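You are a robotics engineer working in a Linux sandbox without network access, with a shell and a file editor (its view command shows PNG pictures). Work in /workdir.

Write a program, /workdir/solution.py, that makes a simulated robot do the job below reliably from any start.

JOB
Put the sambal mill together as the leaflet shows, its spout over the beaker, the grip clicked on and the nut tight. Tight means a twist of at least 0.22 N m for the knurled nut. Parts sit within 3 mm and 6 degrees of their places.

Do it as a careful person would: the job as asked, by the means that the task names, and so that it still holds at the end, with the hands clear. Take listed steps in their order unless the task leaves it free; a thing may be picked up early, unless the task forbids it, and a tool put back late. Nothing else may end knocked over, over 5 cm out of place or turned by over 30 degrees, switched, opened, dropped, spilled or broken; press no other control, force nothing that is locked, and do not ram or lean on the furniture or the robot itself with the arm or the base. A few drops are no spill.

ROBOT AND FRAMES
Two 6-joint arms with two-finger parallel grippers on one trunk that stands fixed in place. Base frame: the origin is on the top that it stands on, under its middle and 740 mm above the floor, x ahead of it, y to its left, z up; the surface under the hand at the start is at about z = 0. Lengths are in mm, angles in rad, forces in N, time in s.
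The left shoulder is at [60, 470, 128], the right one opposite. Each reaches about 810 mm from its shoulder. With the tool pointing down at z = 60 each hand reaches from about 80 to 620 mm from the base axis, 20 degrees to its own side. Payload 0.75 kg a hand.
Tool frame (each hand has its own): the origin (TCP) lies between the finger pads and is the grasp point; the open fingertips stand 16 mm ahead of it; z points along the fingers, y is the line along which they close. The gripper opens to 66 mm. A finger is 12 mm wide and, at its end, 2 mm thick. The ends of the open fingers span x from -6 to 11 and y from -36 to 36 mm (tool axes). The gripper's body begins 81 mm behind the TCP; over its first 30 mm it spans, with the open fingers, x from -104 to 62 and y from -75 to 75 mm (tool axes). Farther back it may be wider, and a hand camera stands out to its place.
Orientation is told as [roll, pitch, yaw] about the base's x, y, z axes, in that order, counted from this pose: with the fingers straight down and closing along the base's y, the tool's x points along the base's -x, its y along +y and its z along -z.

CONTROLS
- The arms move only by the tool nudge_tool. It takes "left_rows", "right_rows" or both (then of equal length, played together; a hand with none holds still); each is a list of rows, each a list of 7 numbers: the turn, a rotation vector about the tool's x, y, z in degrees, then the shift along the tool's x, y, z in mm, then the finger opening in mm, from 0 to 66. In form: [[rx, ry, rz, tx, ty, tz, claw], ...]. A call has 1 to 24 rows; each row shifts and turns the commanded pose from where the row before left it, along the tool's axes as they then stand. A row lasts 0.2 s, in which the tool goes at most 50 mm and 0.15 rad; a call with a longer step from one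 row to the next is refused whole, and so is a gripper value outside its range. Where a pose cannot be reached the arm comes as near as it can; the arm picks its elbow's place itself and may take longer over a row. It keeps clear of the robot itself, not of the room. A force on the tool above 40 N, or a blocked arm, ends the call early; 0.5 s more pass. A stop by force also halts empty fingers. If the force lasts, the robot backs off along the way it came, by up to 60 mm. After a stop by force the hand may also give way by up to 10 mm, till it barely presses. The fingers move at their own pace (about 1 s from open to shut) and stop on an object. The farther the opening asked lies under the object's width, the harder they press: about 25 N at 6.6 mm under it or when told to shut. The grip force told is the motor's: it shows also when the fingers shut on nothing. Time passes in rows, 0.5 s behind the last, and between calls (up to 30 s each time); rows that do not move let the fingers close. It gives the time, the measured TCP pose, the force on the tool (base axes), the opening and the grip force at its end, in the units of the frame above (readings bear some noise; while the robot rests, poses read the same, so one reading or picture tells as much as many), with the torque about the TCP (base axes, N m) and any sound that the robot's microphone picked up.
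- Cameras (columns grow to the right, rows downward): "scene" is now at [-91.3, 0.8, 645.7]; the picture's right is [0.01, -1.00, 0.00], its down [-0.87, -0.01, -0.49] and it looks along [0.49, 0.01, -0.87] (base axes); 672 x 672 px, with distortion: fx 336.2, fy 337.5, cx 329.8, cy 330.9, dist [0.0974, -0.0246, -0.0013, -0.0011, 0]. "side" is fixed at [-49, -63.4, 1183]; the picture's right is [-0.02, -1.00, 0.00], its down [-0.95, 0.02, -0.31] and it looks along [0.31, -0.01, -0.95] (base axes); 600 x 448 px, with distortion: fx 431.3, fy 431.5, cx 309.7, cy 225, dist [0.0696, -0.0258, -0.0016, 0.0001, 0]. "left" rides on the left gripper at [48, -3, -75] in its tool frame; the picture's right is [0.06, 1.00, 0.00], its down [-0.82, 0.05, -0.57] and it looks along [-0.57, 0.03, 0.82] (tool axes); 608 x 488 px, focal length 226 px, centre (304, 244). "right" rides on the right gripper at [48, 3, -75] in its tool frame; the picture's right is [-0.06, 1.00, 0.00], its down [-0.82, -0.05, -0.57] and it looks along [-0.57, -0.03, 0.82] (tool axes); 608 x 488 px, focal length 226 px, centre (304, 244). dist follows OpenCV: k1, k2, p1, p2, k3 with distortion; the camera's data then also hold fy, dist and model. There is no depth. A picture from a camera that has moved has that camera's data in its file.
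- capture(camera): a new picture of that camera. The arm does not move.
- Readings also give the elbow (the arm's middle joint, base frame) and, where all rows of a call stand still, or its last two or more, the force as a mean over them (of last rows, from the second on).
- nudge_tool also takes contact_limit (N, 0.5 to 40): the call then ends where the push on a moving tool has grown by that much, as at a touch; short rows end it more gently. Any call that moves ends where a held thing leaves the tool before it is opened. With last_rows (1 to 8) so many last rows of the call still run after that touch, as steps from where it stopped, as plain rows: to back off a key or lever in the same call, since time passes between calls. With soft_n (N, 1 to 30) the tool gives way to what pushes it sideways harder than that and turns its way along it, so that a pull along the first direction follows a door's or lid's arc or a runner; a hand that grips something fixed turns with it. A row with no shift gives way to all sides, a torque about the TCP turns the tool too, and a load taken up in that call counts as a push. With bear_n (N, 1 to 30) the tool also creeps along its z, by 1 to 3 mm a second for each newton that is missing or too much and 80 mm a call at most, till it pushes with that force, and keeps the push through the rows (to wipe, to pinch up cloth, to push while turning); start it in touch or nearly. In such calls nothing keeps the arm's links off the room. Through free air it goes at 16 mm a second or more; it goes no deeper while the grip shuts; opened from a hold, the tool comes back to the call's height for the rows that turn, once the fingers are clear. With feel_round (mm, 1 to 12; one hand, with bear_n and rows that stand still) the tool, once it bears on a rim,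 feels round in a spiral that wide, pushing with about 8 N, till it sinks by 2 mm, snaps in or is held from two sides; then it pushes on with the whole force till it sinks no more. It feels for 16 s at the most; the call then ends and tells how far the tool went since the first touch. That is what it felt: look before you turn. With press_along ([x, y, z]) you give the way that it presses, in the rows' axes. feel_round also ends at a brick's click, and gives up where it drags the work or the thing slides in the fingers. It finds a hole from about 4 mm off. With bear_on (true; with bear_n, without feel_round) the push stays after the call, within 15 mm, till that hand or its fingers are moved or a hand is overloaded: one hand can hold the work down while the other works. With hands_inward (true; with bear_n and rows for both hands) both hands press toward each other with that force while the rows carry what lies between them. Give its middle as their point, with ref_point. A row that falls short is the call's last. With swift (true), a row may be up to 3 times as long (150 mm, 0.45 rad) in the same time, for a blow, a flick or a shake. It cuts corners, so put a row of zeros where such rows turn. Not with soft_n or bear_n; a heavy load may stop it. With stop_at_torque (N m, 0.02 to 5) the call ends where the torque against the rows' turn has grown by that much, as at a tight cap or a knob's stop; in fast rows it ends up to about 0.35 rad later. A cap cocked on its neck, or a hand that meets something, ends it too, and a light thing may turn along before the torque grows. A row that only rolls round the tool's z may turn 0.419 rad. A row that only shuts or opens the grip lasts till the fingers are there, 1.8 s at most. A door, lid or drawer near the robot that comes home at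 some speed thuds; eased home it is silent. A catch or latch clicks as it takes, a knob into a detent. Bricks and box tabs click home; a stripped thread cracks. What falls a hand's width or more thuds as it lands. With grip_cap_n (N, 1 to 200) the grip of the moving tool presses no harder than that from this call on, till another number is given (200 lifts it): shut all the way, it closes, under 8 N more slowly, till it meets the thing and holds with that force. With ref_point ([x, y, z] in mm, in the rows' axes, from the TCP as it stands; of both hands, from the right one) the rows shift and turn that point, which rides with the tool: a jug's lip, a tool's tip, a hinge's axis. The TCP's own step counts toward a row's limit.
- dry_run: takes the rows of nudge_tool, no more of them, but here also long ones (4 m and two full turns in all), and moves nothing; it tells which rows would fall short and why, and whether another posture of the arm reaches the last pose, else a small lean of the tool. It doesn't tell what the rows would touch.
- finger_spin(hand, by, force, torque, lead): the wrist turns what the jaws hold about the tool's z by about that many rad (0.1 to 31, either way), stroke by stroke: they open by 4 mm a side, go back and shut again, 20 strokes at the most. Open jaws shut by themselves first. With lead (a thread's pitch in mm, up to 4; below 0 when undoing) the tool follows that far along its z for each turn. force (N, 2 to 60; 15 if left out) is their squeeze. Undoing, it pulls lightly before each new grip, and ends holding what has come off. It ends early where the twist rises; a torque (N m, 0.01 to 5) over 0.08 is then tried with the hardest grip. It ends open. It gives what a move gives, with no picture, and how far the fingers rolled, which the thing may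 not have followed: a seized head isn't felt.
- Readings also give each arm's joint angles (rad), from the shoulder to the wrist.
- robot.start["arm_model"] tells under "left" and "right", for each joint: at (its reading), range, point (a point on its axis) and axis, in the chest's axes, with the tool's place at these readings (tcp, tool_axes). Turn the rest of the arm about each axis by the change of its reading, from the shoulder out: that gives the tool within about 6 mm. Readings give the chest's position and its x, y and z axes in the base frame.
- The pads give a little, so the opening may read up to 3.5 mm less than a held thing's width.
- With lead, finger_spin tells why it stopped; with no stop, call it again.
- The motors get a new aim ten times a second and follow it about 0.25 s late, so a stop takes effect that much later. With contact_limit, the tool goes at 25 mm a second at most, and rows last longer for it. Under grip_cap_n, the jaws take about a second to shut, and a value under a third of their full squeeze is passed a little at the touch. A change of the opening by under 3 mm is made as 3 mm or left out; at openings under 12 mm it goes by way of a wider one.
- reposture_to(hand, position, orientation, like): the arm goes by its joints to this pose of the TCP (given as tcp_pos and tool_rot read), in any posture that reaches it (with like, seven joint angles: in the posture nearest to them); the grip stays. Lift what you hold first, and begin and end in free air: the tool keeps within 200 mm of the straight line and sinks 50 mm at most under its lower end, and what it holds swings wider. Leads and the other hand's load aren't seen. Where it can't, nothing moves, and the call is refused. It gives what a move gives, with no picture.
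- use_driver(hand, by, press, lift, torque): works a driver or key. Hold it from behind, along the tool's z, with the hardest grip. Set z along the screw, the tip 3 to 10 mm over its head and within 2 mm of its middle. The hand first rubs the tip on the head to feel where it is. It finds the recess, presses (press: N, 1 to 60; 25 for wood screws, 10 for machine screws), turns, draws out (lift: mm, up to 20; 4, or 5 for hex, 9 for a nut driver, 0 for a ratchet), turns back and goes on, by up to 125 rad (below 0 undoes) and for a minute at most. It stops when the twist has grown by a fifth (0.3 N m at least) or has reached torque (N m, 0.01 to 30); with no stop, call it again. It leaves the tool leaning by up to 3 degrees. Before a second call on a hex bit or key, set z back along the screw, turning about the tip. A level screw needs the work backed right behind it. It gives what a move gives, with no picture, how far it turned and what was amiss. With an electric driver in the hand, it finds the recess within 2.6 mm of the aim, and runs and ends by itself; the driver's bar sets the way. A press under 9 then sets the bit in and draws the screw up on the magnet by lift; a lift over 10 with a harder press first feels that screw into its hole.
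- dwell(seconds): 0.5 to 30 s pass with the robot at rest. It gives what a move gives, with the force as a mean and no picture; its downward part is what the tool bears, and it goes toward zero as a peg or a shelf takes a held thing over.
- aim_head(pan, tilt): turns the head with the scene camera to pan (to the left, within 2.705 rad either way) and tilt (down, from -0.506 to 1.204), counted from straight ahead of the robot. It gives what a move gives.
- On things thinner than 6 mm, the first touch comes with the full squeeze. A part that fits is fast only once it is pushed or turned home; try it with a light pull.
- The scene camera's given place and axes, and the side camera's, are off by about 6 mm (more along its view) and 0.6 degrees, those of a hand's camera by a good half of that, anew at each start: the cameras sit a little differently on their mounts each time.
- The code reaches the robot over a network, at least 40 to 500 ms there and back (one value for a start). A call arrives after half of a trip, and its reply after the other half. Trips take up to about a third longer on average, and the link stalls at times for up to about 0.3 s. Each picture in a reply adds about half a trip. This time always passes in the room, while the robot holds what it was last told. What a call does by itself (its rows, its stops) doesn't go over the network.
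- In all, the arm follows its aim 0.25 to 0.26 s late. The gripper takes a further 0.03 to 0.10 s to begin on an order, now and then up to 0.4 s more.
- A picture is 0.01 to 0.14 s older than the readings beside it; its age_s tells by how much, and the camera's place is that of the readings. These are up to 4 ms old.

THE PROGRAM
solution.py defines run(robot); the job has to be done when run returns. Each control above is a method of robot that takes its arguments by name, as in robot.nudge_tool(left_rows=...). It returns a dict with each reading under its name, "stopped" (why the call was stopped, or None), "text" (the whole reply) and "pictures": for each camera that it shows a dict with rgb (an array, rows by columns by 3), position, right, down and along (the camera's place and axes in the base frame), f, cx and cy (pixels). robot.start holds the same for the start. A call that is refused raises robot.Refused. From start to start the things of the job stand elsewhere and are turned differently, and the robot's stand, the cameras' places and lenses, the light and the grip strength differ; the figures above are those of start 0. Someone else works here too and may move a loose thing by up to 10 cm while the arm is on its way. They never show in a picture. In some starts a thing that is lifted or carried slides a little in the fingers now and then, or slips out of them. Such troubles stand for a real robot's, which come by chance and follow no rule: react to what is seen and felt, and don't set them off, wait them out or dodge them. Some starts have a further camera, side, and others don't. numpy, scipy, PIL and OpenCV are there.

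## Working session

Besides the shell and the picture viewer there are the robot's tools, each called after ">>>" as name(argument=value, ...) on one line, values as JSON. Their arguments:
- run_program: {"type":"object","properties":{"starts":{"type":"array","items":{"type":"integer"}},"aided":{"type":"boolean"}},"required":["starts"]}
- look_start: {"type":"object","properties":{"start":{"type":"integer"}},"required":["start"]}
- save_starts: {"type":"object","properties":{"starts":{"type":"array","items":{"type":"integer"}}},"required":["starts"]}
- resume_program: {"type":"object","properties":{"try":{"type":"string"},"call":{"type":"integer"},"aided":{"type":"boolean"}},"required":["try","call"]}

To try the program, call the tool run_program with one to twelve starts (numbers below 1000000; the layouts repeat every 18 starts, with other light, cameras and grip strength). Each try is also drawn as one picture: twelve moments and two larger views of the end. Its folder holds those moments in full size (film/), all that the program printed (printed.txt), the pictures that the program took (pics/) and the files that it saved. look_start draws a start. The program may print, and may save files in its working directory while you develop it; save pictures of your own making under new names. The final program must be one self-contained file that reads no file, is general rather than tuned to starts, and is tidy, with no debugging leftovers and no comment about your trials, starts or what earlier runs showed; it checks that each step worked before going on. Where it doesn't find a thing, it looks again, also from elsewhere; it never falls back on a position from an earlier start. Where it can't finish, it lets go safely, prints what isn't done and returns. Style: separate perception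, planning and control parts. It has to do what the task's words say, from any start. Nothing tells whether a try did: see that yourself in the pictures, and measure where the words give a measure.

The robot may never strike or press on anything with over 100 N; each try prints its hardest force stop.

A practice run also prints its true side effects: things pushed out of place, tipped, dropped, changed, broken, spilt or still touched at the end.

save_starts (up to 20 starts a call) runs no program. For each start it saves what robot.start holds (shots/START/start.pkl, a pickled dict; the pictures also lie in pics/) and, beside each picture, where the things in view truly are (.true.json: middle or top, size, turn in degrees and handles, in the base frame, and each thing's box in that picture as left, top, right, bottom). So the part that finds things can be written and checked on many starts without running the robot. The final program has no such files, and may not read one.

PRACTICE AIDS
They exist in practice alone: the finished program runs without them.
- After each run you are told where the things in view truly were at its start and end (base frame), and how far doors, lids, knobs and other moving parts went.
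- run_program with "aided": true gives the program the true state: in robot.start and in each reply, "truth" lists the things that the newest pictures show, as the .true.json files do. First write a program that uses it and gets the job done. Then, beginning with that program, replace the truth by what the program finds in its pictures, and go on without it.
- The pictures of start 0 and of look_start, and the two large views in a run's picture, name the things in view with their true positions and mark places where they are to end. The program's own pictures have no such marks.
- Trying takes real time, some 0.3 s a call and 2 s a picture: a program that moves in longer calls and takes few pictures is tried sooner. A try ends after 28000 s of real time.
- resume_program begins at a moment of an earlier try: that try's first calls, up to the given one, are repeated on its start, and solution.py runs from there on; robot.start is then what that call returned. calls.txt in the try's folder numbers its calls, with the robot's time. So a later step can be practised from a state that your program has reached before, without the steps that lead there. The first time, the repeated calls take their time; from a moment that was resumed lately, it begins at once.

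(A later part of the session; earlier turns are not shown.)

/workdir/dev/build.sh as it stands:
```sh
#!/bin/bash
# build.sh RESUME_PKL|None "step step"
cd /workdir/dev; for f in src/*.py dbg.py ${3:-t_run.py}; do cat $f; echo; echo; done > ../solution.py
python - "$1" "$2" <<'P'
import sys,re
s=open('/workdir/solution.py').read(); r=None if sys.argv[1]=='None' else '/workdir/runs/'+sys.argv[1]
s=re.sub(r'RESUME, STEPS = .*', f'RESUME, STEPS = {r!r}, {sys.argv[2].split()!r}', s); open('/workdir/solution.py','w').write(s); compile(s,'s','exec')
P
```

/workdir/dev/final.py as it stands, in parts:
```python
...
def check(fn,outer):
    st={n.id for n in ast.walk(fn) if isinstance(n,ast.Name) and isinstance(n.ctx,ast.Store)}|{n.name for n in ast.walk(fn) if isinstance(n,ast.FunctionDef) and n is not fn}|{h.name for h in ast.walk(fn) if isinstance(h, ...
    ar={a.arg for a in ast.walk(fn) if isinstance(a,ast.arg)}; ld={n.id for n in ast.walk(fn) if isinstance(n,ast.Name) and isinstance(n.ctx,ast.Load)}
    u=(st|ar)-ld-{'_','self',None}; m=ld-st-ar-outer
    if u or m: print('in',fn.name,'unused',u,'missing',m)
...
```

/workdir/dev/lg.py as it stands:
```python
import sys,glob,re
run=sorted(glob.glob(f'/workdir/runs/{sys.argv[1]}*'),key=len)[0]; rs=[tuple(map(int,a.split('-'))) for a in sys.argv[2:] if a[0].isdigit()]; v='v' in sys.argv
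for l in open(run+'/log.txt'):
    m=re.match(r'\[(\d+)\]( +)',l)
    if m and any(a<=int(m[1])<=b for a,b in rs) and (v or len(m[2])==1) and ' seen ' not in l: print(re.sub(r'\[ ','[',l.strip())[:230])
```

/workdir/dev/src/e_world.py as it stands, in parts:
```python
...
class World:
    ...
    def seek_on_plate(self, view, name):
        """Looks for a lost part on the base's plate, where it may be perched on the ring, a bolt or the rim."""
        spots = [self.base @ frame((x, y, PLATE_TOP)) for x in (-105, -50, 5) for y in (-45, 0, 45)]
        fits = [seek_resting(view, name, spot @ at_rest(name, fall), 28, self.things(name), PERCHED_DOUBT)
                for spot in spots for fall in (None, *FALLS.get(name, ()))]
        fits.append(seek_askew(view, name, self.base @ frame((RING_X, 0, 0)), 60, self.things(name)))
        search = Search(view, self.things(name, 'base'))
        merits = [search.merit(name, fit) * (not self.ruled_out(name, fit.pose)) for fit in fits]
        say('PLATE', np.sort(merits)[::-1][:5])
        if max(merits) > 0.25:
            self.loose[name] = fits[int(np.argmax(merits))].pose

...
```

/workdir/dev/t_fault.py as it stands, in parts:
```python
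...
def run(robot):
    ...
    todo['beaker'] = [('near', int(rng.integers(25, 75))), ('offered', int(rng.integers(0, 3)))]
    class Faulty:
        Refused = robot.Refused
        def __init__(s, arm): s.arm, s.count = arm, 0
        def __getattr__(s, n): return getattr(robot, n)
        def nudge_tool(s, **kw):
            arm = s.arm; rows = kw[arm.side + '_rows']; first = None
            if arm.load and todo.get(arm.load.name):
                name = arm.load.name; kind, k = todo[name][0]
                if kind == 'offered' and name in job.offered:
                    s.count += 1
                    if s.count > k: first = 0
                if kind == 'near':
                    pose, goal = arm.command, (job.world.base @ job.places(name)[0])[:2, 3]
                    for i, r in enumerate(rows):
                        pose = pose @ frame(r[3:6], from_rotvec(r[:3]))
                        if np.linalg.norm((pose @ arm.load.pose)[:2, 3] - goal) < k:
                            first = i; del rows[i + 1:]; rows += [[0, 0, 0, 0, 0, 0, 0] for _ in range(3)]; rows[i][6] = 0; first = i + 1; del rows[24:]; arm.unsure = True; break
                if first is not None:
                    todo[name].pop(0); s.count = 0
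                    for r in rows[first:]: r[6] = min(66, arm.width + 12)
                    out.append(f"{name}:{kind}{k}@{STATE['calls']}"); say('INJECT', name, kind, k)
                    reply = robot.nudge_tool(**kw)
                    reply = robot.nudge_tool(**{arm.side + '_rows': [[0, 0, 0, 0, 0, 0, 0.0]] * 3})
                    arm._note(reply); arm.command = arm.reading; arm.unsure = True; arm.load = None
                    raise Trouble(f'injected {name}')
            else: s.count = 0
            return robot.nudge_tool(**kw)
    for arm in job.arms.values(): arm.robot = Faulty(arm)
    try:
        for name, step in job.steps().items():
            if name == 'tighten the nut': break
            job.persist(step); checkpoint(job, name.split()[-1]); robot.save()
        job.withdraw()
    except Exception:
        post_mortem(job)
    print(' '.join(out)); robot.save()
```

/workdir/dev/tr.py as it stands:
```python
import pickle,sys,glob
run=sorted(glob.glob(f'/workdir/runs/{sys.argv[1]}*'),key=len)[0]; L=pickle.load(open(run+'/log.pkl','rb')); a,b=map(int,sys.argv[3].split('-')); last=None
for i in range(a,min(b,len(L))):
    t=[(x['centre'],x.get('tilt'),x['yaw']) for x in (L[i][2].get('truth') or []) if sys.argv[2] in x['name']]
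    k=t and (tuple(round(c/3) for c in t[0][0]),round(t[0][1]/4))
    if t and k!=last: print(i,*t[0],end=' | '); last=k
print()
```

```bash
cd /workdir/dev; sed -i 's/if max(merits) > 0.25:/if max(merits) > 0.35:/' src/e_world.py; for x in "8 spring 430-520" ; do set -- $x; echo == $1; python tr.py 050_start$1 $2 $3; python lg.py 050_start$1 $3 | grep -v "mill \|CHECKP\|Traceback\|> " | cut -c1-150; done; python tr.py 050_start1 spring 695-760;  python tr.py 050_start1 "bed stone" 180-300
```

```text
== 8
430 [393.0, -31.0, 257.0] 2 -143.0 | 431 [392.0, -20.0, 248.0] 1 -143.0 | 432 [391.0, -20.0, 248.0] 1 -143.0 | 433 [391.0, -20.0, 240.0] 1 -143.0 | 434 [390.0, -20.0, 235.0] 1 -143.0 | 435 [391.0, -20.0, 208.0] 7 -162.0 | 454 [391.0, -21.0, 209.0] 3 -158.0 | 455 [391.0, -23.0, 249.0] 3 -159.0 | 457 [360.0, -26.0, 253.0] 3 -157.0 | 458 [363.0, -32.0, 247.0] 3 -158.0 | 460 [402.0, -16.0, 257.0] 3 -158.0 | 462 [395.0, -17.0, 251.0] 3 -158.0 | 463 [393.0, -20.0, 244.0] 3 -158.0 | 464 [393.0, -20.0, 240.0] 3 -158.0 | 465 [392.0, -19.0, 236.0] 3 -158.0 | 466 [392.0, -20.0, 231.0] 3 -158.0 | 467 [392.0, -20.0, 229.0] 3 -158.0 | 469 [392.0, -20.0, 225.0] 3 -157.0 | 470 [392.0, -19.0, 224.0] 4 -157.0 | 471 [391.0, -20.0, 218.0] 3 -157.0 | 472 [391.0, -20.0, 212.0] 3 -157.0 | 473 [391.0, -20.0, 208.0] 4 -157.0 | 474 [391.0, -19.0, 206.0] 4 -157.0 | 475 [391.0, -19.0, 205.0] 4 -156.0 | 477 [391.0, -19.0, 204.0] 6 -156.0 | 478 [391.0, -20.0, 204.0] 5 -157.0 | 480 [392.0, -20.0, 203.0] 2 -157.0 | 481 [390.0, -21.0, 206.0] 1 -157.0 | 482 [390.0, -25.0, 251.0] 1 -158.0 | 483 [358.0, -28.0, 254.0] 1 -158.0 | 484 [361.0, -31.0, 250.0] 1 -158.0 | 486 [405.0, -17.0, 258.0] 2 -158.0 | 488 [389.0, -17.0, 250.0] 1 -158.0 | 489 [392.0, -19.0, 253.0] 1 -158.0 | 490 [392.0, -19.0, 254.0] 1 -158.0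 | 491 [391.0, -18.0, 245.0] 1 -158.0 | 492 [391.0, -18.0, 239.0] 1 -158.0 | 493 [390.0, -19.0, 236.0] 1 -158.0 | 494 [390.0, -18.0, 234.0] 1 -158.0 | 495 [391.0, -19.0, 231.0] 1 -158.0 | 496 [392.0, -20.0, 230.0] 1 -158.0 | 497 [393.0, -21.0, 229.0] 1 -158.0 | 498 [393.0, -21.0, 225.0] 1 -158.0 | 499 [391.0, -20.0, 221.0] 1 -158.0 | 500 [391.0, -20.0, 217.0] 1 -158.0 | 501 [391.0, -20.0, 211.0] 1 -158.0 | 502 [391.0, -20.0, 208.0] 1 -158.0 | 503 [392.0, -20.0, 206.0] 2 -158.0 | 504 [391.0, -20.0, 204.0] 2 -158.0 | 505 [391.0, -20.0, 203.0] 3 -157.0 | 510 [390.0, -21.0, 206.0] 2 -157.0 | 511 [390.0, -25.0, 251.0] 2 -159.0 | 512 [360.0, -29.0, 258.0] 1 -158.0 | 513 [359.0, -31.0, 251.0] 2 -158.0 | 515 [403.0, -18.0, 258.0] 2 -158.0 | 517 [394.0, -18.0, 253.0] 1 -158.0 | 518 [392.0, -19.0, 245.0] 1 -158.0 | 519 [391.0, -18.0, 239.0] 1 -158.0 | 
[430] held spring 0.79 295.60 [0.18 -0.14 0.52 -0.94 -0.38 -0.01]
[430] over [-1.66 11.33 -3.81 1.16 0.57 -0.18]
[434] INJECT spring offered 2
[436] TROUBLE injected spring
[443] fitted spring [0.57 0.6 0.78] 223.73 [-0.14 0.13 17.34 1.58 -0.77 0.06] [0.6 0.78 0.98 1.2 1.18 4.99]
[443] PLACED spring 0.78 [-0.16 0.12 17.34 1.59 -0.77 -0. ]
[443] plan spring right 2.24 True [63.68 19.77 73.74 -31.73 61.5 -121.67] [63.66 21.14 74.44 -31.83 61.24 -121.51] (17, 38, 0.3) None
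[445] part spring 0.91 209.86 [-0.65 -0.08 1.57 0. 0. 0. ] [0.39 0.24 1.04]
[448] part spring 0.86 317.55 [-0.86 -0.27 2.23 0. 0. 0. ] [0.21 0.17 0.67]
[453] at [0.07 0.63 0.81] [0.53 -0.37 -0.89]
[454] width 17.80 23.40
[456] held spring 0.83 322.40 [-0.06 0.13 -0.92 -0.45 1.47 0.04]
[459] held spring 0.86 320.23 [0.13 0. -0.46 -0.09 0.09 -0. ]
[461] held spring 0.79 321.65 [0.01 -0.04 -0.46 -0.03 -0.05 -0. ]
[461] over [-10.95 -3.84 -3.87 -0.48 0.1 0. ]
[468] aimed [0.71 0.88 0.42 0.1 0.05 -0.22]
[471] left -5.00 [6.7 11.6 4. ]
[477] left 8.36 [3.4 8.6 12.6]
[478] left 7.98 [1.5 6.8 11.5]
[479] left 7.67 [3.4 7.7 11.9]
[481] SEAT spring 12.13 [-0.36 -0.27 10.73 2.05 -1.89 1.63]
[485] held spring 0.85 316.91 [-0.34 -0.17 -0.09 -1.15 2.22 0. ]
[487] held spring 0.79 321.15 [0.41 -0.12 -0.06 -0.25 -1.45 -0. ]
[487] over [-13.77 -3.06 -3.73 0.33 1.78 -0.02]
[497] aimed [-1.65 1.59 -0.91 0.07 0.15 -0.04]
[500] left -5.00 [6.8 12. 4.1]
[506] left 6.97 [3.3 7.9 11.4]
[507] left 7.07 [2.7 6.5 8.1]
[508] left 7.00 [5.3 7.8 11.2]
[510] SEAT spring 11.76 [0. -0.53 10.12 1.93 -1.91 1.07]
[514] held spring 0.79 312.76 [-0.09 -0.06 -0.09 -0.45 1.11 0.01]
[516] held spring 0.79 313.45 [-0.29 -0.13 -0.09 -0.28 0.83 0.01]
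[516] over [-12.7 -1.62 -4.28 -0.04 -0.9 0.33]
695 [290.0, -10.0, 247.0] 4 -43.0 | 697 [293.0, -19.0, 243.0] 3 -43.0 | 698 [291.0, -20.0, 208.0] 8 -57.0 | 720 [292.0, -19.0, 208.0] 4 -57.0 | 721 [290.0, -17.0, 245.0] 1 -41.0 | 722 [290.0, -16.0, 255.0] 1 -41.0 | 724 [303.0, -54.0, 256.0] 2 -42.0 | 725 [297.0, -53.0, 250.0] 2 -41.0 | 727 [287.0, -7.0, 251.0] 3 -41.0 | 729 [290.0, -15.0, 249.0] 3 -41.0 | 730 [290.0, -20.0, 241.0] 2 -41.0 | 731 [292.0, -21.0, 239.0] 3 -41.0 | 732 [292.0, -21.0, 234.0] 2 -41.0 | 733 [292.0, -21.0, 232.0] 3 -41.0 | 734 [293.0, -21.0, 228.0] 2 -42.0 | 735 [292.0, -21.0, 226.0] 2 -42.0 | 736 [292.0, -21.0, 222.0] 2 -42.0 | 737 [292.0, -21.0, 220.0] 2 -42.0 | 738 [291.0, -21.0, 216.0] 2 -42.0 | 739 [291.0, -21.0, 210.0] 3 -42.0 | 741 [291.0, -20.0, 206.0] 3 -42.0 | 742 [291.0, -20.0, 205.0] 4 -42.0 | 747 [290.0, -21.0, 207.0] 2 -42.0 | 748 [290.0, -24.0, 239.0] 2 -41.0 | 749 [291.0, -23.0, 254.0] 2 -41.0 | 750 [309.0, -49.0, 256.0] 2 -42.0 | 751 [307.0, -49.0, 250.0] 1 -41.0 | 753 [283.0, -8.0, 253.0] 2 -41.0 | 755 [291.0, -17.0, 249.0] 2 -41.0 | 756 [289.0, -20.0, 240.0] 2 -41.0 | 757 [290.0, -21.0, 238.0] 2 -41.0 | 758 [291.0, -21.0, 233.0] 2 -41.0 | 759 [291.0, -21.0, 231.0] 2 -41.0 | 
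180 [292.0, -19.0, 178.0] 0 -177.0 | 181 [291.0, -18.0, 165.0] 1 -177.0 | 182 [291.0, -17.0, 152.0] 1 -177.0 | 183 [291.0, -18.0, 101.0] 18 -170.0 | 206 [293.0, -19.0, 101.0] 14 -168.0 | 207 [293.0, -19.0, 101.0] 13 -167.0 | 208 [290.0, -18.0, 101.0] 16 -174.0 | 224 [289.0, -18.0, 101.0] 17 -174.0 | 226 [289.0, -19.0, 102.0] 1 -172.0 | 230 [291.0, -18.0, 102.0] 0 -173.0 | 231 [285.0, -19.0, 239.0] 2 -171.0 | 232 [285.0, -19.0, 259.0] 2 -171.0 | 234 [291.0, -21.0, 252.0] 6 134.0 | 235 [289.0, -21.0, 246.0] 6 134.0 | 236 [290.0, -20.0, 250.0] 6 134.0 | 238 [292.0, -21.0, 254.0] 1 133.0 | 239 [293.0, -22.0, 254.0] 1 133.0 | 240 [293.0, -21.0, 245.0] 0 133.0 | 241 [291.0, -22.0, 231.0] 0 133.0 | 242 [291.0, -22.0, 221.0] 1 133.0 | 243 [291.0, -21.0, 207.0] 0 133.0 | 244 [291.0, -20.0, 194.0] 1 133.0 | 245 [291.0, -21.0, 179.0] 0 132.0 | 246 [291.0, -21.0, 165.0] 0 132.0 | 247 [291.0, -22.0, 152.0] 0 132.0 | 248 [291.0, -20.0, 143.0] 0 132.0 | 249 [289.0, -21.0, 136.0] 1 133.0 | 250 [290.0, -21.0, 132.0] 1 132.0 | 251 [290.0, -21.0, 128.0] 1 133.0 | 252 [290.0, -21.0, 127.0] 1 133.0 | 254 [290.0, -21.0, 123.0] 1 133.0 | 256 [292.0, -20.0, 116.0] 1 133.0 | 257 [292.0, -21.0, 109.0] 1 132.0 | 258 [291.0, -22.0, 105.0] 1 132.0 | 259 [290.0, -22.0, 103.0] 1 132.0 | 264 [292.0, -20.0, 102.0] 3 135.0 | 266 [296.0, -19.0, 102.0] 4 131.0 | 267 [293.0, -20.0, 102.0] 1 131.0 | 268 [291.0, -22.0, 223.0] 1 131.0 | 269 [294.0, -21.0, 256.0] 2 132.0 | 272 [292.0, -21.0, 248.0] 1 133.0 | 275 [292.0, -21.0, 240.0] 1 133.0 | 276 [291.0, -21.0, 227.0] 1 133.0 | 277 [291.0, -22.0, 214.0] 1 133.0 | 278 [291.0, -22.0, 200.0] 1 133.0 | 279 [291.0, -21.0, 185.0] 1 133.0 | 280 [290.0, -22.0, 171.0] 1 133.0 | 281 [290.0, -21.0, 157.0] 1 133.0 | 282 [290.0, -21.0, 146.0] 1 133.0 | 283 [290.0, -21.0, 139.0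] 1 133.0 | 284 [290.0, -21.0, 134.0] 1 133.0 | 285 [290.0, -22.0, 130.0] 1 133.0 | 286 [290.0, -21.0, 127.0] 1 133.0 | 288 [291.0, -21.0, 123.0] 1 133.0 | 290 [293.0, -21.0, 116.0] 1 132.0 | 291 [291.0, -22.0, 110.0] 1 132.0 | 292 [290.0, -22.0, 107.0] 1 132.0 | 293 [291.0, -21.0, 104.0] 1 132.0 | 294 [291.0, -20.0, 102.0] 2 132.0 | 299 [295.0, -22.0, 102.0] 1 130.0 | 
```

```bash
cd /workdir/dev; for r in ../runs/04[789]_start*; do awk '/plan spring/{p=1} p&&/ left /&&!/plan/{printf "%s ",$3} /SEAT spring/{printf "| %s", $4; p=0} END{print ""}' $r/log.txt; done | sort | uniq -c | sort -k3,3nr | head -40 | cut -c1-100 | column -c 200; python lg.py 050_start8 520-620 | grep "plan\|SEAT\|TROUBLE\|PLACED" | cut -c1-150; python sh.py 050_start8 443 448 459 size=380 bare=True pad=30 only="'spring'" cols=3
```

```text
[537] SEAT spring 12.23 [0.11 -0.2 10.88 1.32 -0.99 0.73]
[539] TROUBLE the spring does not go on
[560] plan spring right 2.15 True [31.29 27.18 102.31 49.85 50.63 73.4 ] [43.65 20.45 75.5 31.05 59.71 123.56] (17, 38, 0.3) None
[608] SEAT spring -0.80 [-1.27 -1.33 -1.29 2.53 -1.07 -0.53]
[613] PLACED spring 0.85 [-1.45 -0.55 0.18 0.07 -0.89 -0. ]
[615] plan nut right 0.99 True [39.32 14.15 120.2 -34.37 55.7 -58.38] [58.33 22.32 63.75 -13.77 69.4 -149.61] (33.6, 52, 0.0) Nonebash: column: command not found
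```

View /workdir/v/a.png

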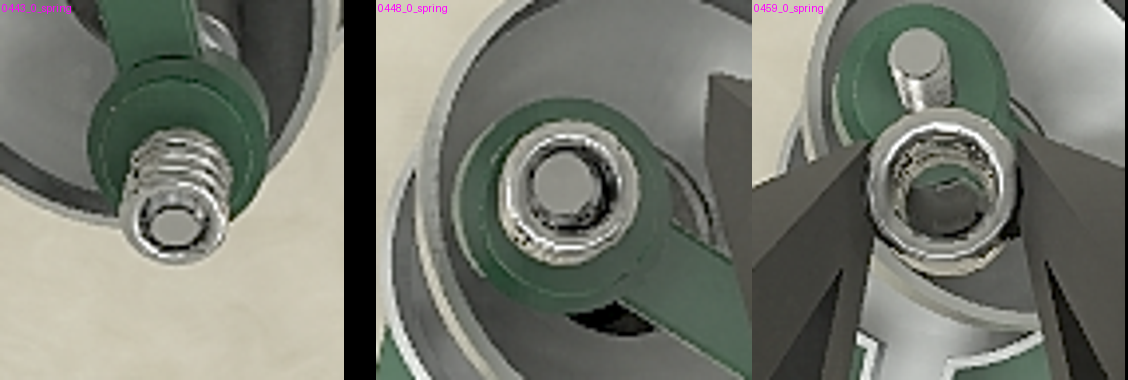

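```bash
cd /workdir/dev; grep -h "SEAT spring" ../runs/04[2-9]_start*/log.txt | awk '{print $4}' | sort -n | awk '{a[NR]=$1} END{print NR, a[1], a[int(NR/2)], a[NR-3], a[NR-2], a[NR-1], a[NR]}'
sed -i "s/^    class Faulty:/    for n in ('spacer', 'spring', 'nut', 'runner'): todo[n] = []\n    class Faulty:/; s/if name == 'tighten the nut': break/if name == 'fit the spring': break/" t_fault.py; python final.py /tmp/clean.py; ./build.sh None "" t_fault.py
```

```text
55 -2.74 0.52 2.22 2.42 2.59 2.64
unused: []
undefined: []
2462 lines
```

>>> run_program(starts=[0,5,6,7,8,10], aided=true)

```text
start 0: the program ran to its end; ended at 1123 s after 680 calls; force stops 1, the hardest at 42 N; side effects: none; picture: runs/051_start0/film.png
truly, at the start (base frame, mm): steel beaker middle [452.0, 362.0, 23.0], turned 81.0 degrees; spouted catch pan middle [360.0, 222.0, 14.0], turned 98.0 degrees; grooved bed stone middle [136.0, 192.0, 11.0], turned 44.0 degrees; brass spacer middle [237.0, 312.0, 5.0], turned 137.0 degrees; runner stone middle [242.0, -116.0, 40.0], turned -6.0 degrees; mill hopper middle [394.0, -116.0, 23.0], turned 91.0 degrees; crank arm middle [367.0, -318.0, 18.0], turned -66.0 degrees; pressure spring middle [522.0, 126.0, 9.0], turned -74.0 degrees; knurled nut middle [182.0, -227.0, 8.0], turned -113.0 degrees; wooden crank grip middle [456.0, 21.0, 14.0], turned 23.0 degrees; leaflet middle [625.0, -262.0, 133.0], turned -91.0 degrees
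truly, at the end (base frame, mm): steel beaker middle [250.0, 31.0, 33.0], turned 33.0 degrees; spouted catch pan middle [329.0, 31.0, 84.0], turned -91.0 degrees; grooved bed stone middle [341.0, 30.0, 85.0], turned 89.0 degrees; brass spacer middle [341.0, 30.0, 92.0], turned 171.0 degrees; runner stone middle [341.0, 30.0, 137.0], turned -16.0 degrees; mill hopper middle [342.0, 30.0, 135.0], turned 105.0 degrees; crank arm middle [350.0, -9.0, 180.0], turned -77.0 degrees; pressure spring middle [522.0, 126.0, 9.0], turned -74.0 degrees; knurled nut middle [182.0, -227.0, 8.0], turned -113.0 degrees; wooden crank grip middle [456.0, 21.0, 14.0], turned 23.0 degrees; tomato middle [591.0, 450.0, 24.0], turned -90.0 degrees; tomato middle [586.0, 335.0, 25.0], turned -10.0 degrees
Setback: injected beaker.
Setback: the beaker is not where it seemed to be.
Setback: injected beaker.
Setback: injected pan.
Setback: the left arm was held up.
Setback: injected stone.
Setback: injected hopper.
Setback: the crank has turned too far in the fingers.
Setback: injected crank.
beaker:near59@46 beaker:offered0@87 pan:offered1@160 stone:offered10@304 hopper:offered4@465 crank:offered6@611

start 5: the program ran to its end; ended at 2119 s after 839 calls; force stops 0; side effects: none; picture: runs/051_start5/film.png
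truly, at the start (base frame, mm): steel beaker middle [320.0, 423.0, 23.0], turned -179.0 degrees; spouted catch pan middle [402.0, 174.0, 14.0], turned -126.0 degrees; grooved bed stone middle [180.0, 363.0, 11.0], turned 73.0 degrees; brass spacer middle [82.0, 115.0, 5.0], turned 81.0 degrees; runner stone middle [166.0, -150.0, 40.0], turned 83.0 degrees; mill hopper middle [289.0, -212.0, 23.0], turned 156.0 degrees; crank arm middle [58.0, -284.0, 18.0], turned -153.0 degrees; pressure spring middle [48.0, 65.0, 9.0], turned -97.0 degrees; knurled nut middle [406.0, -202.0, 8.0], turned -60.0 degrees; wooden crank grip middle [171.0, -277.0, 14.0], turned 44.0 degrees; tomato middle [536.0, 335.0, 25.0], turned -10.0 degrees; leaflet middle [572.0, -252.0, 133.0], turned -89.0 degrees
truly, at the end (base frame, mm): steel beaker middle [199.0, 31.0, 33.0], turned 9.0 degrees; spouted catch pan middle [279.0, 30.0, 84.0], turned -91.0 degrees; grooved bed stone middle [291.0, 30.0, 85.0], turned -90.0 degrees; brass spacer middle [291.0, 30.0, 92.0], turned 86.0 degrees; runner stone middle [291.0, 29.0, 137.0], turned 149.0 degrees; mill hopper middle [290.0, 29.0, 135.0], turned 151.0 degrees; crank arm middle [316.0, 59.0, 191.0], turned 46.0 degrees; pressure spring middle [48.0, 65.0, 9.0], turned -97.0 degrees; knurled nut middle [406.0, -202.0, 8.0], turned -60.0 degrees; wooden crank grip middle [171.0, -277.0, 14.0], turned 44.0 degrees; leaflet middle [572.0, -252.0, 133.0], turned -89.0 degrees; tomato middle [541.0, 450.0, 24.0], turned -90.0 degrees; tomato middle [536.0, 335.0, 25.0], turned -10.0 degrees; enamel plate middle [561.0, 390.0, 8.0], turned -90.0 degrees; tomato middle [586.0, 390.0, 25.0], turned -50.0 degrees
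Setback: injected beaker.
Setback: injected beaker.
Setback: injected pan.
Setback: something is in the way of the fingers at the pan.
Setback: something is in the way of the fingers at the pan.
Setback: the pan has turned too far in the fingers.
Setback: injected stone.
Setback: injected hopper.
Setback: injected crank.
Setback: the crank is not where it seemed to be.
Setback: the crank is not where it seemed to be.
Setback: the crank is not where it seemed to be.
Setback: the crank is not where it seemed to be.
Setback: the crank is not where it seemed to be.
Setback: the crank is not where it seemed to be.
Setback: the crank is not where it seemed to be.
Setback: the crank is not where it seemed to be.
Setback: the crank is not where it seemed to be.
[839] persist:2470 Hopeless(Trouble('the crank is not where it seemed to be'))
beaker:near35@44 beaker:offered2@84 pan:offered2@159 stone:offered10@346 hopper:offered6@507 crank:offered0@598

start 6: the program ran to its end; ended at 1228 s after 678 calls; force stops 0; side effects: none; picture: runs/051_start6/film.png
truly, at the start (base frame, mm): steel beaker middle [144.0, 241.0, 23.0], turned -92.0 degrees; spouted catch pan middle [426.0, 147.0, 14.0], turned 47.0 degrees; grooved bed stone middle [277.0, 263.0, 11.0], turned 93.0 degrees; brass spacer middle [375.0, 301.0, 5.0], turned 9.0 degrees; runner stone middle [216.0, -354.0, 40.0], turned -74.0 degrees; mill hopper middle [356.0, -158.0, 23.0], turned 172.0 degrees; crank arm middle [124.0, -158.0, 18.0], turned 149.0 degrees; pressure spring middle [489.0, 324.0, 9.0], turned 15.0 degrees; knurled nut middle [230.0, -233.0, 8.0], turned -58.0 degrees; wooden crank grip middle [460.0, -259.0, 14.0], turned 33.0 degrees; leaflet middle [611.0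, -268.0, 133.0], turned -89.0 degrees; tomato middle [591.0, 450.0, 24.0], turned -90.0 degrees; tomato middle [586.0, 335.0, 25.0], turned -10.0 degrees
truly, at the end (base frame, mm): steel beaker middle [250.0, 31.0, 33.0], turned -70.0 degrees; spouted catch pan middle [329.0, 30.0, 84.0], turned -90.0 degrees; grooved bed stone middle [341.0, 31.0, 85.0], turned 90.0 degrees; brass spacer middle [341.0, 30.0, 92.0], turned -52.0 degrees; runner stone middle [341.0, 30.0, 137.0], turned -129.0 degrees; mill hopper middle [341.0, 30.0, 135.0], turned 170.0 degrees; crank arm middle [326.0, 67.0, 180.0], turned 111.0 degrees; pressure spring middle [489.0, 324.0, 9.0], turned 15.0 degrees; knurled nut middle [230.0, -233.0, 8.0], turned -58.0 degrees; wooden crank grip middle [460.0, -259.0, 14.0], turned 33.0 degrees; tomato middle [591.0, 450.0, 24.0], turned -90.0 degrees; tomato middle [586.0, 335.0, 25.0], turned -10.0 degrees; leaflet middle [611.0, -268.0, 133.0], turned -89.0 degrees
Setback: injected beaker.
Setback: injected beaker.
Setback: injected pan.
Setback: the pan has turned too far in the fingers.
Setback: injected stone.
Setback: injected hopper.
Setback: injected crank.
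beaker:near55@44 beaker:offered0@117 pan:offered4@194 stone:offered5@364 hopper:offered3@516 crank:offered2@609

start 7: the program ran to its end; ended at 750 s after 268 calls; force stops 0; side effects: mill cup is still touched; picture: runs/051_start7/film.png
truly, at the start (base frame, mm): steel beaker middle [151.0, 129.0, 23.0], turned -70.0 degrees; spouted catch pan middle [464.0, 26.0, 14.0], turned 6.0 degrees; grooved bed stone middle [54.0, 100.0, 11.0], turned -170.0 degrees; brass spacer middle [470.0, 198.0, 5.0], turned 71.0 degrees; runner stone middle [91.0, -145.0, 40.0], turned -87.0 degrees; mill hopper middle [307.0, -233.0, 23.0], turned -136.0 degrees; crank arm middle [61.0, -303.0, 18.0], turned 67.0 degrees; pressure spring middle [357.0, 100.0, 9.0], turned -119.0 degrees; knurled nut middle [406.0, -356.0, 8.0], turned -43.0 degrees; wooden crank grip middle [245.0, -114.0, 14.0], turned -96.0 degrees; leaflet middle [559.0, -291.0, 133.0], turned -89.0 degrees; tomato middle [541.0, 400.0, 24.0], turned -90.0 degrees; tomato middle [536.0, 285.0, 25.0], turned -10.0 degrees; enamel plate middle [561.0, 340.0, 8.0], turned -90.0 degrees; tomato middle [586.0, 340.0, 25.0], turned -50.0 degrees
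truly, at the end (base frame, mm): steel beaker middle [168.0, -10.0, 36.0], turned 95.0 degrees; spouted catch pan middle [464.0, 26.0, 14.0], turned 6.0 degrees; grooved bed stone middle [54.0, 100.0, 11.0], turned -170.0 degrees; brass spacer middle [470.0, 198.0, 5.0], turned 71.0 degrees; runner stone middle [91.0, -145.0, 40.0], turned -87.0 degrees; mill hopper middle [307.0, -233.0, 23.0], turned -136.0 degrees; crank arm middle [61.0, -303.0, 18.0], turned 67.0 degrees; pressure spring middle [357.0, 100.0, 9.0], turned -119.0 degrees; knurled nut middle [406.0, -356.0, 8.0], turned -43.0 degrees; wooden crank grip middle [245.0, -114.0, 14.0], turned -96.0 degrees; leaflet middle [559.0, -291.0, 133.0], turned -89.0 degrees
Setback: injected beaker.
Setback: injected beaker.
Setback: the beaker is not where it seemed to be.
Setback: something is in the way of the fingers at the beaker.
Setback: something is in the way of the fingers at the beaker.
Setback: something is in the way of the fingers at the beaker.
Setback: something is in the way of the fingers at the beaker.
Setback: the beaker is not where it was.
Setback: something is in the way of the fingers at the beaker.
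Setback: something is in the way of the fingers at the beaker.
[268] persist:2470 Hopeless(Trouble('something is in the way of the fingers at the beaker'))
beaker:near42@46 beaker:offered1@84

start 8: the program ran to its end; ended at 980 s after 382 calls; force stops 0; side effects: none; picture: runs/051_start8/film.png
truly, at the start (base frame, mm): steel beaker middle [484.0, 325.0, 23.0], turned 108.0 degrees; spouted catch pan middle [458.0, 160.0, 14.0], turned -176.0 degrees; grooved bed stone middle [174.0, 8.0, 11.0], turned -31.0 degrees; brass spacer middle [293.0, 266.0, 5.0], turned -154.0 degrees; runner stone middle [324.0, -197.0, 40.0], turned 12.0 degrees; mill hopper middle [454.0, -195.0, 23.0], turned -166.0 degrees; crank arm middle [188.0, -252.0, 18.0], turned 42.0 degrees; pressure spring middle [528.0, 30.0, 9.0], turned -143.0 degrees; knurled nut middle [378.0, -338.0, 8.0], turned 25.0 degrees; wooden crank grip middle [498.0, -76.0, 14.0], turned -12.0 degrees; leaflet middle [668.0, -251.0, 133.0], turned -87.0 degrees
truly, at the end (base frame, mm): steel beaker middle [300.0, -20.0, 33.0], turned 99.0 degrees; spouted catch pan middle [382.0, -24.0, 100.0], turned -128.0 degrees; grooved bed stone middle [171.0, 10.0, 11.0], turned -32.0 degrees; brass spacer middle [293.0, 266.0, 5.0], turned -154.0 degrees; runner stone middle [324.0, -197.0, 40.0], turned 12.0 degrees; mill hopper middle [454.0, -195.0, 23.0], turned -166.0 degrees; crank arm middle [188.0, -252.0, 18.0], turned 42.0 degrees; pressure spring middle [528.0, 30.0, 9.0], turned -143.0 degrees; knurled nut middle [378.0, -338.0, 8.0], turned 25.0 degrees; wooden crank grip middle [498.0, -76.0, 14.0], turned -12.0 degrees
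Setback: injected beaker.
Setback: injected beaker.
Setback: injected pan.
Setback: the pan has slipped out of the fingers.
Setback: the pan is not where it seemed to be.
Setback: the pan is not where it seemed to be.
Setback: the pan is not where it seemed to be.
Setback: the pan is not where it seemed to be.
Setback: the pan is not where it seemed to be.
Setback: the pan is not where it seemed to be.
Setback: the pan is not where it seemed to be.
Setback: the pan is not where it seemed to be.
[382] persist:2470 Hopeless(Trouble('the pan is not where it seemed to be'))
beaker:near35@44 beaker:offered1@78 pan:offered6@158

start 10: the program ran to its end; ended at 1129 s after 416 calls; force stops 0; side effects: none; picture: runs/051_start10/film.png
truly, at the start (base frame, mm): steel beaker middle [342.0, 240.0, 23.0], turned -105.0 degrees; spouted catch pan middle [247.0, 416.0, 14.0], turned -126.0 degrees; grooved bed stone middle [393.0, 417.0, 11.0], turned -162.0 degrees; brass spacer middle [432.0, 207.0, 5.0], turned 32.0 degrees; runner stone middle [394.0, -318.0, 40.0], turned 102.0 degrees; mill hopper middle [543.0, 132.0, 23.0], turned 37.0 degrees; crank arm middle [167.0, -44.0, 18.0], turned -36.0 degrees; pressure spring middle [265.0, 190.0, 9.0], turned -19.0 degrees; knurled nut middle [298.0, -232.0, 8.0], turned -104.0 degrees; wooden crank grip middle [429.0, -95.0, 14.0], turned 55.0 degrees; leaflet middle [598.0, -226.0, 133.0], turned -99.0 degrees
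truly, at the end (base frame, mm): steel beaker middle [300.0, 81.0, 33.0], turned 161.0 degrees; spouted catch pan middle [382.0, 86.0, 99.0], turned -66.0 degrees; grooved bed stone middle [393.0, 417.0, 11.0], turned -162.0 degrees; brass spacer middle [432.0, 207.0, 5.0], turned 32.0 degrees; runner stone middle [394.0, -318.0, 40.0], turned 102.0 degrees; mill hopper middle [543.0, 132.0, 23.0], turned 37.0 degrees; crank arm middle [167.0, -44.0, 18.0], turned -36.0 degrees; pressure spring middle [265.0, 190.0, 9.0], turned -19.0 degrees; knurled nut middle [298.0, -232.0, 8.0], turned -104.0 degrees; wooden crank grip middle [429.0, -95.0, 14.0], turned 55.0 degrees; leaflet middle [675.0, -755.0, 133.0], turned -90.0 degrees; leaflet middle [598.0, -226.0, 133.0], turned -99.0 degrees; shallow steel dish middle [466.0, -860.0, 6.0], turned -90.0 degrees
Setback: injected beaker.
Setback: injected beaker.
Setback: injected pan.
Setback: the pan has slipped out of the fingers.
Setback: the pan is not where it seemed to be.
Setback: the pan is not where it seemed to be.
Setback: the pan is not where it seemed to be.
Setback: the pan is not where it seemed to be.
Setback: the pan is not where it seemed to be.
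Setback: the pan is not where it seemed to be.
Setback: the pan is not where it seemed to be.
Setback: the pan is not where it seemed to be.
[416] persist:2470 Hopeless(Trouble('the pan is not where it seemed to be'))
beaker:near54@45 beaker:offered0@123 pan:offered13@211
```

```bash
cd /workdir/dev; ls; wc -l src/*
```

```text
bound.pkl
build.sh
camlib.py
d1.py
d2.py
d3.py
d4.py
dbg.py
ed.py
f1.py
f2.py
fa1.py
fa2.py
fa3.py
final.py
fr.py
fr2.py
g1.py
j2.py
j3.py
j4.py
j5.py
j6.py
j7.py
joint.py
k1.py
k2.py
k3.py
k4.py
lay0.pkl
lay1.pkl
lay10.pkl
lay11.pkl
lay12.pkl
lay13.pkl
lay14.pkl
lay15.pkl
lay16.pkl
lay17.pkl
lay2.pkl
lay3.pkl
lay4.pkl
lay5.pkl
lay6.pkl
lay7.pkl
lay8.pkl
lay9.pkl
lg.py
lib0.py
m1.py
mklay.py
o1.py
o2.py
o3.py
off.py
p1.py
p2.py
pl1.py
pl2.py
pl3.py
pl4.py
q1.py
q10.py
q11.py
q12.py
q13.py
q14.py
q15.py
q2.py
q3.py
q4.py
q5.py
q6.py
q7.py
q8.py
q9.py
rec.py
s1.py
sh.py
sheet.py
sp1.py
src
src_ctx10a
src_ctx11a
src_ctx3
src_ctx5a
src_ctx6a
src_ctx7a
src_ctx8a
src_ctx9a
src_ctx9b
t_b4.py
t_ctl.py
t_data.py
t_drop.py
t_dry.py
t_fault.py
t_feel.py
t_fine.py
t_fing.py
t_nut.py
t_run.py
t_sv.py
t_tip.py
tools.py
tp.py
tr.py
truth.py
tv.py
   290 src/a_head.py
   173 src/b_shapes.py
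   200 src/c_vision.py
   180 src/d_survey.py
   103 src/e_hand.py
   186 src/e_world.py
    53 src/f_kin.py
   117 src/g_clear.py
   324 src/h_grasps.py
   233 src/k_arm.py
   626 src/m_job.py
  2485 total
```

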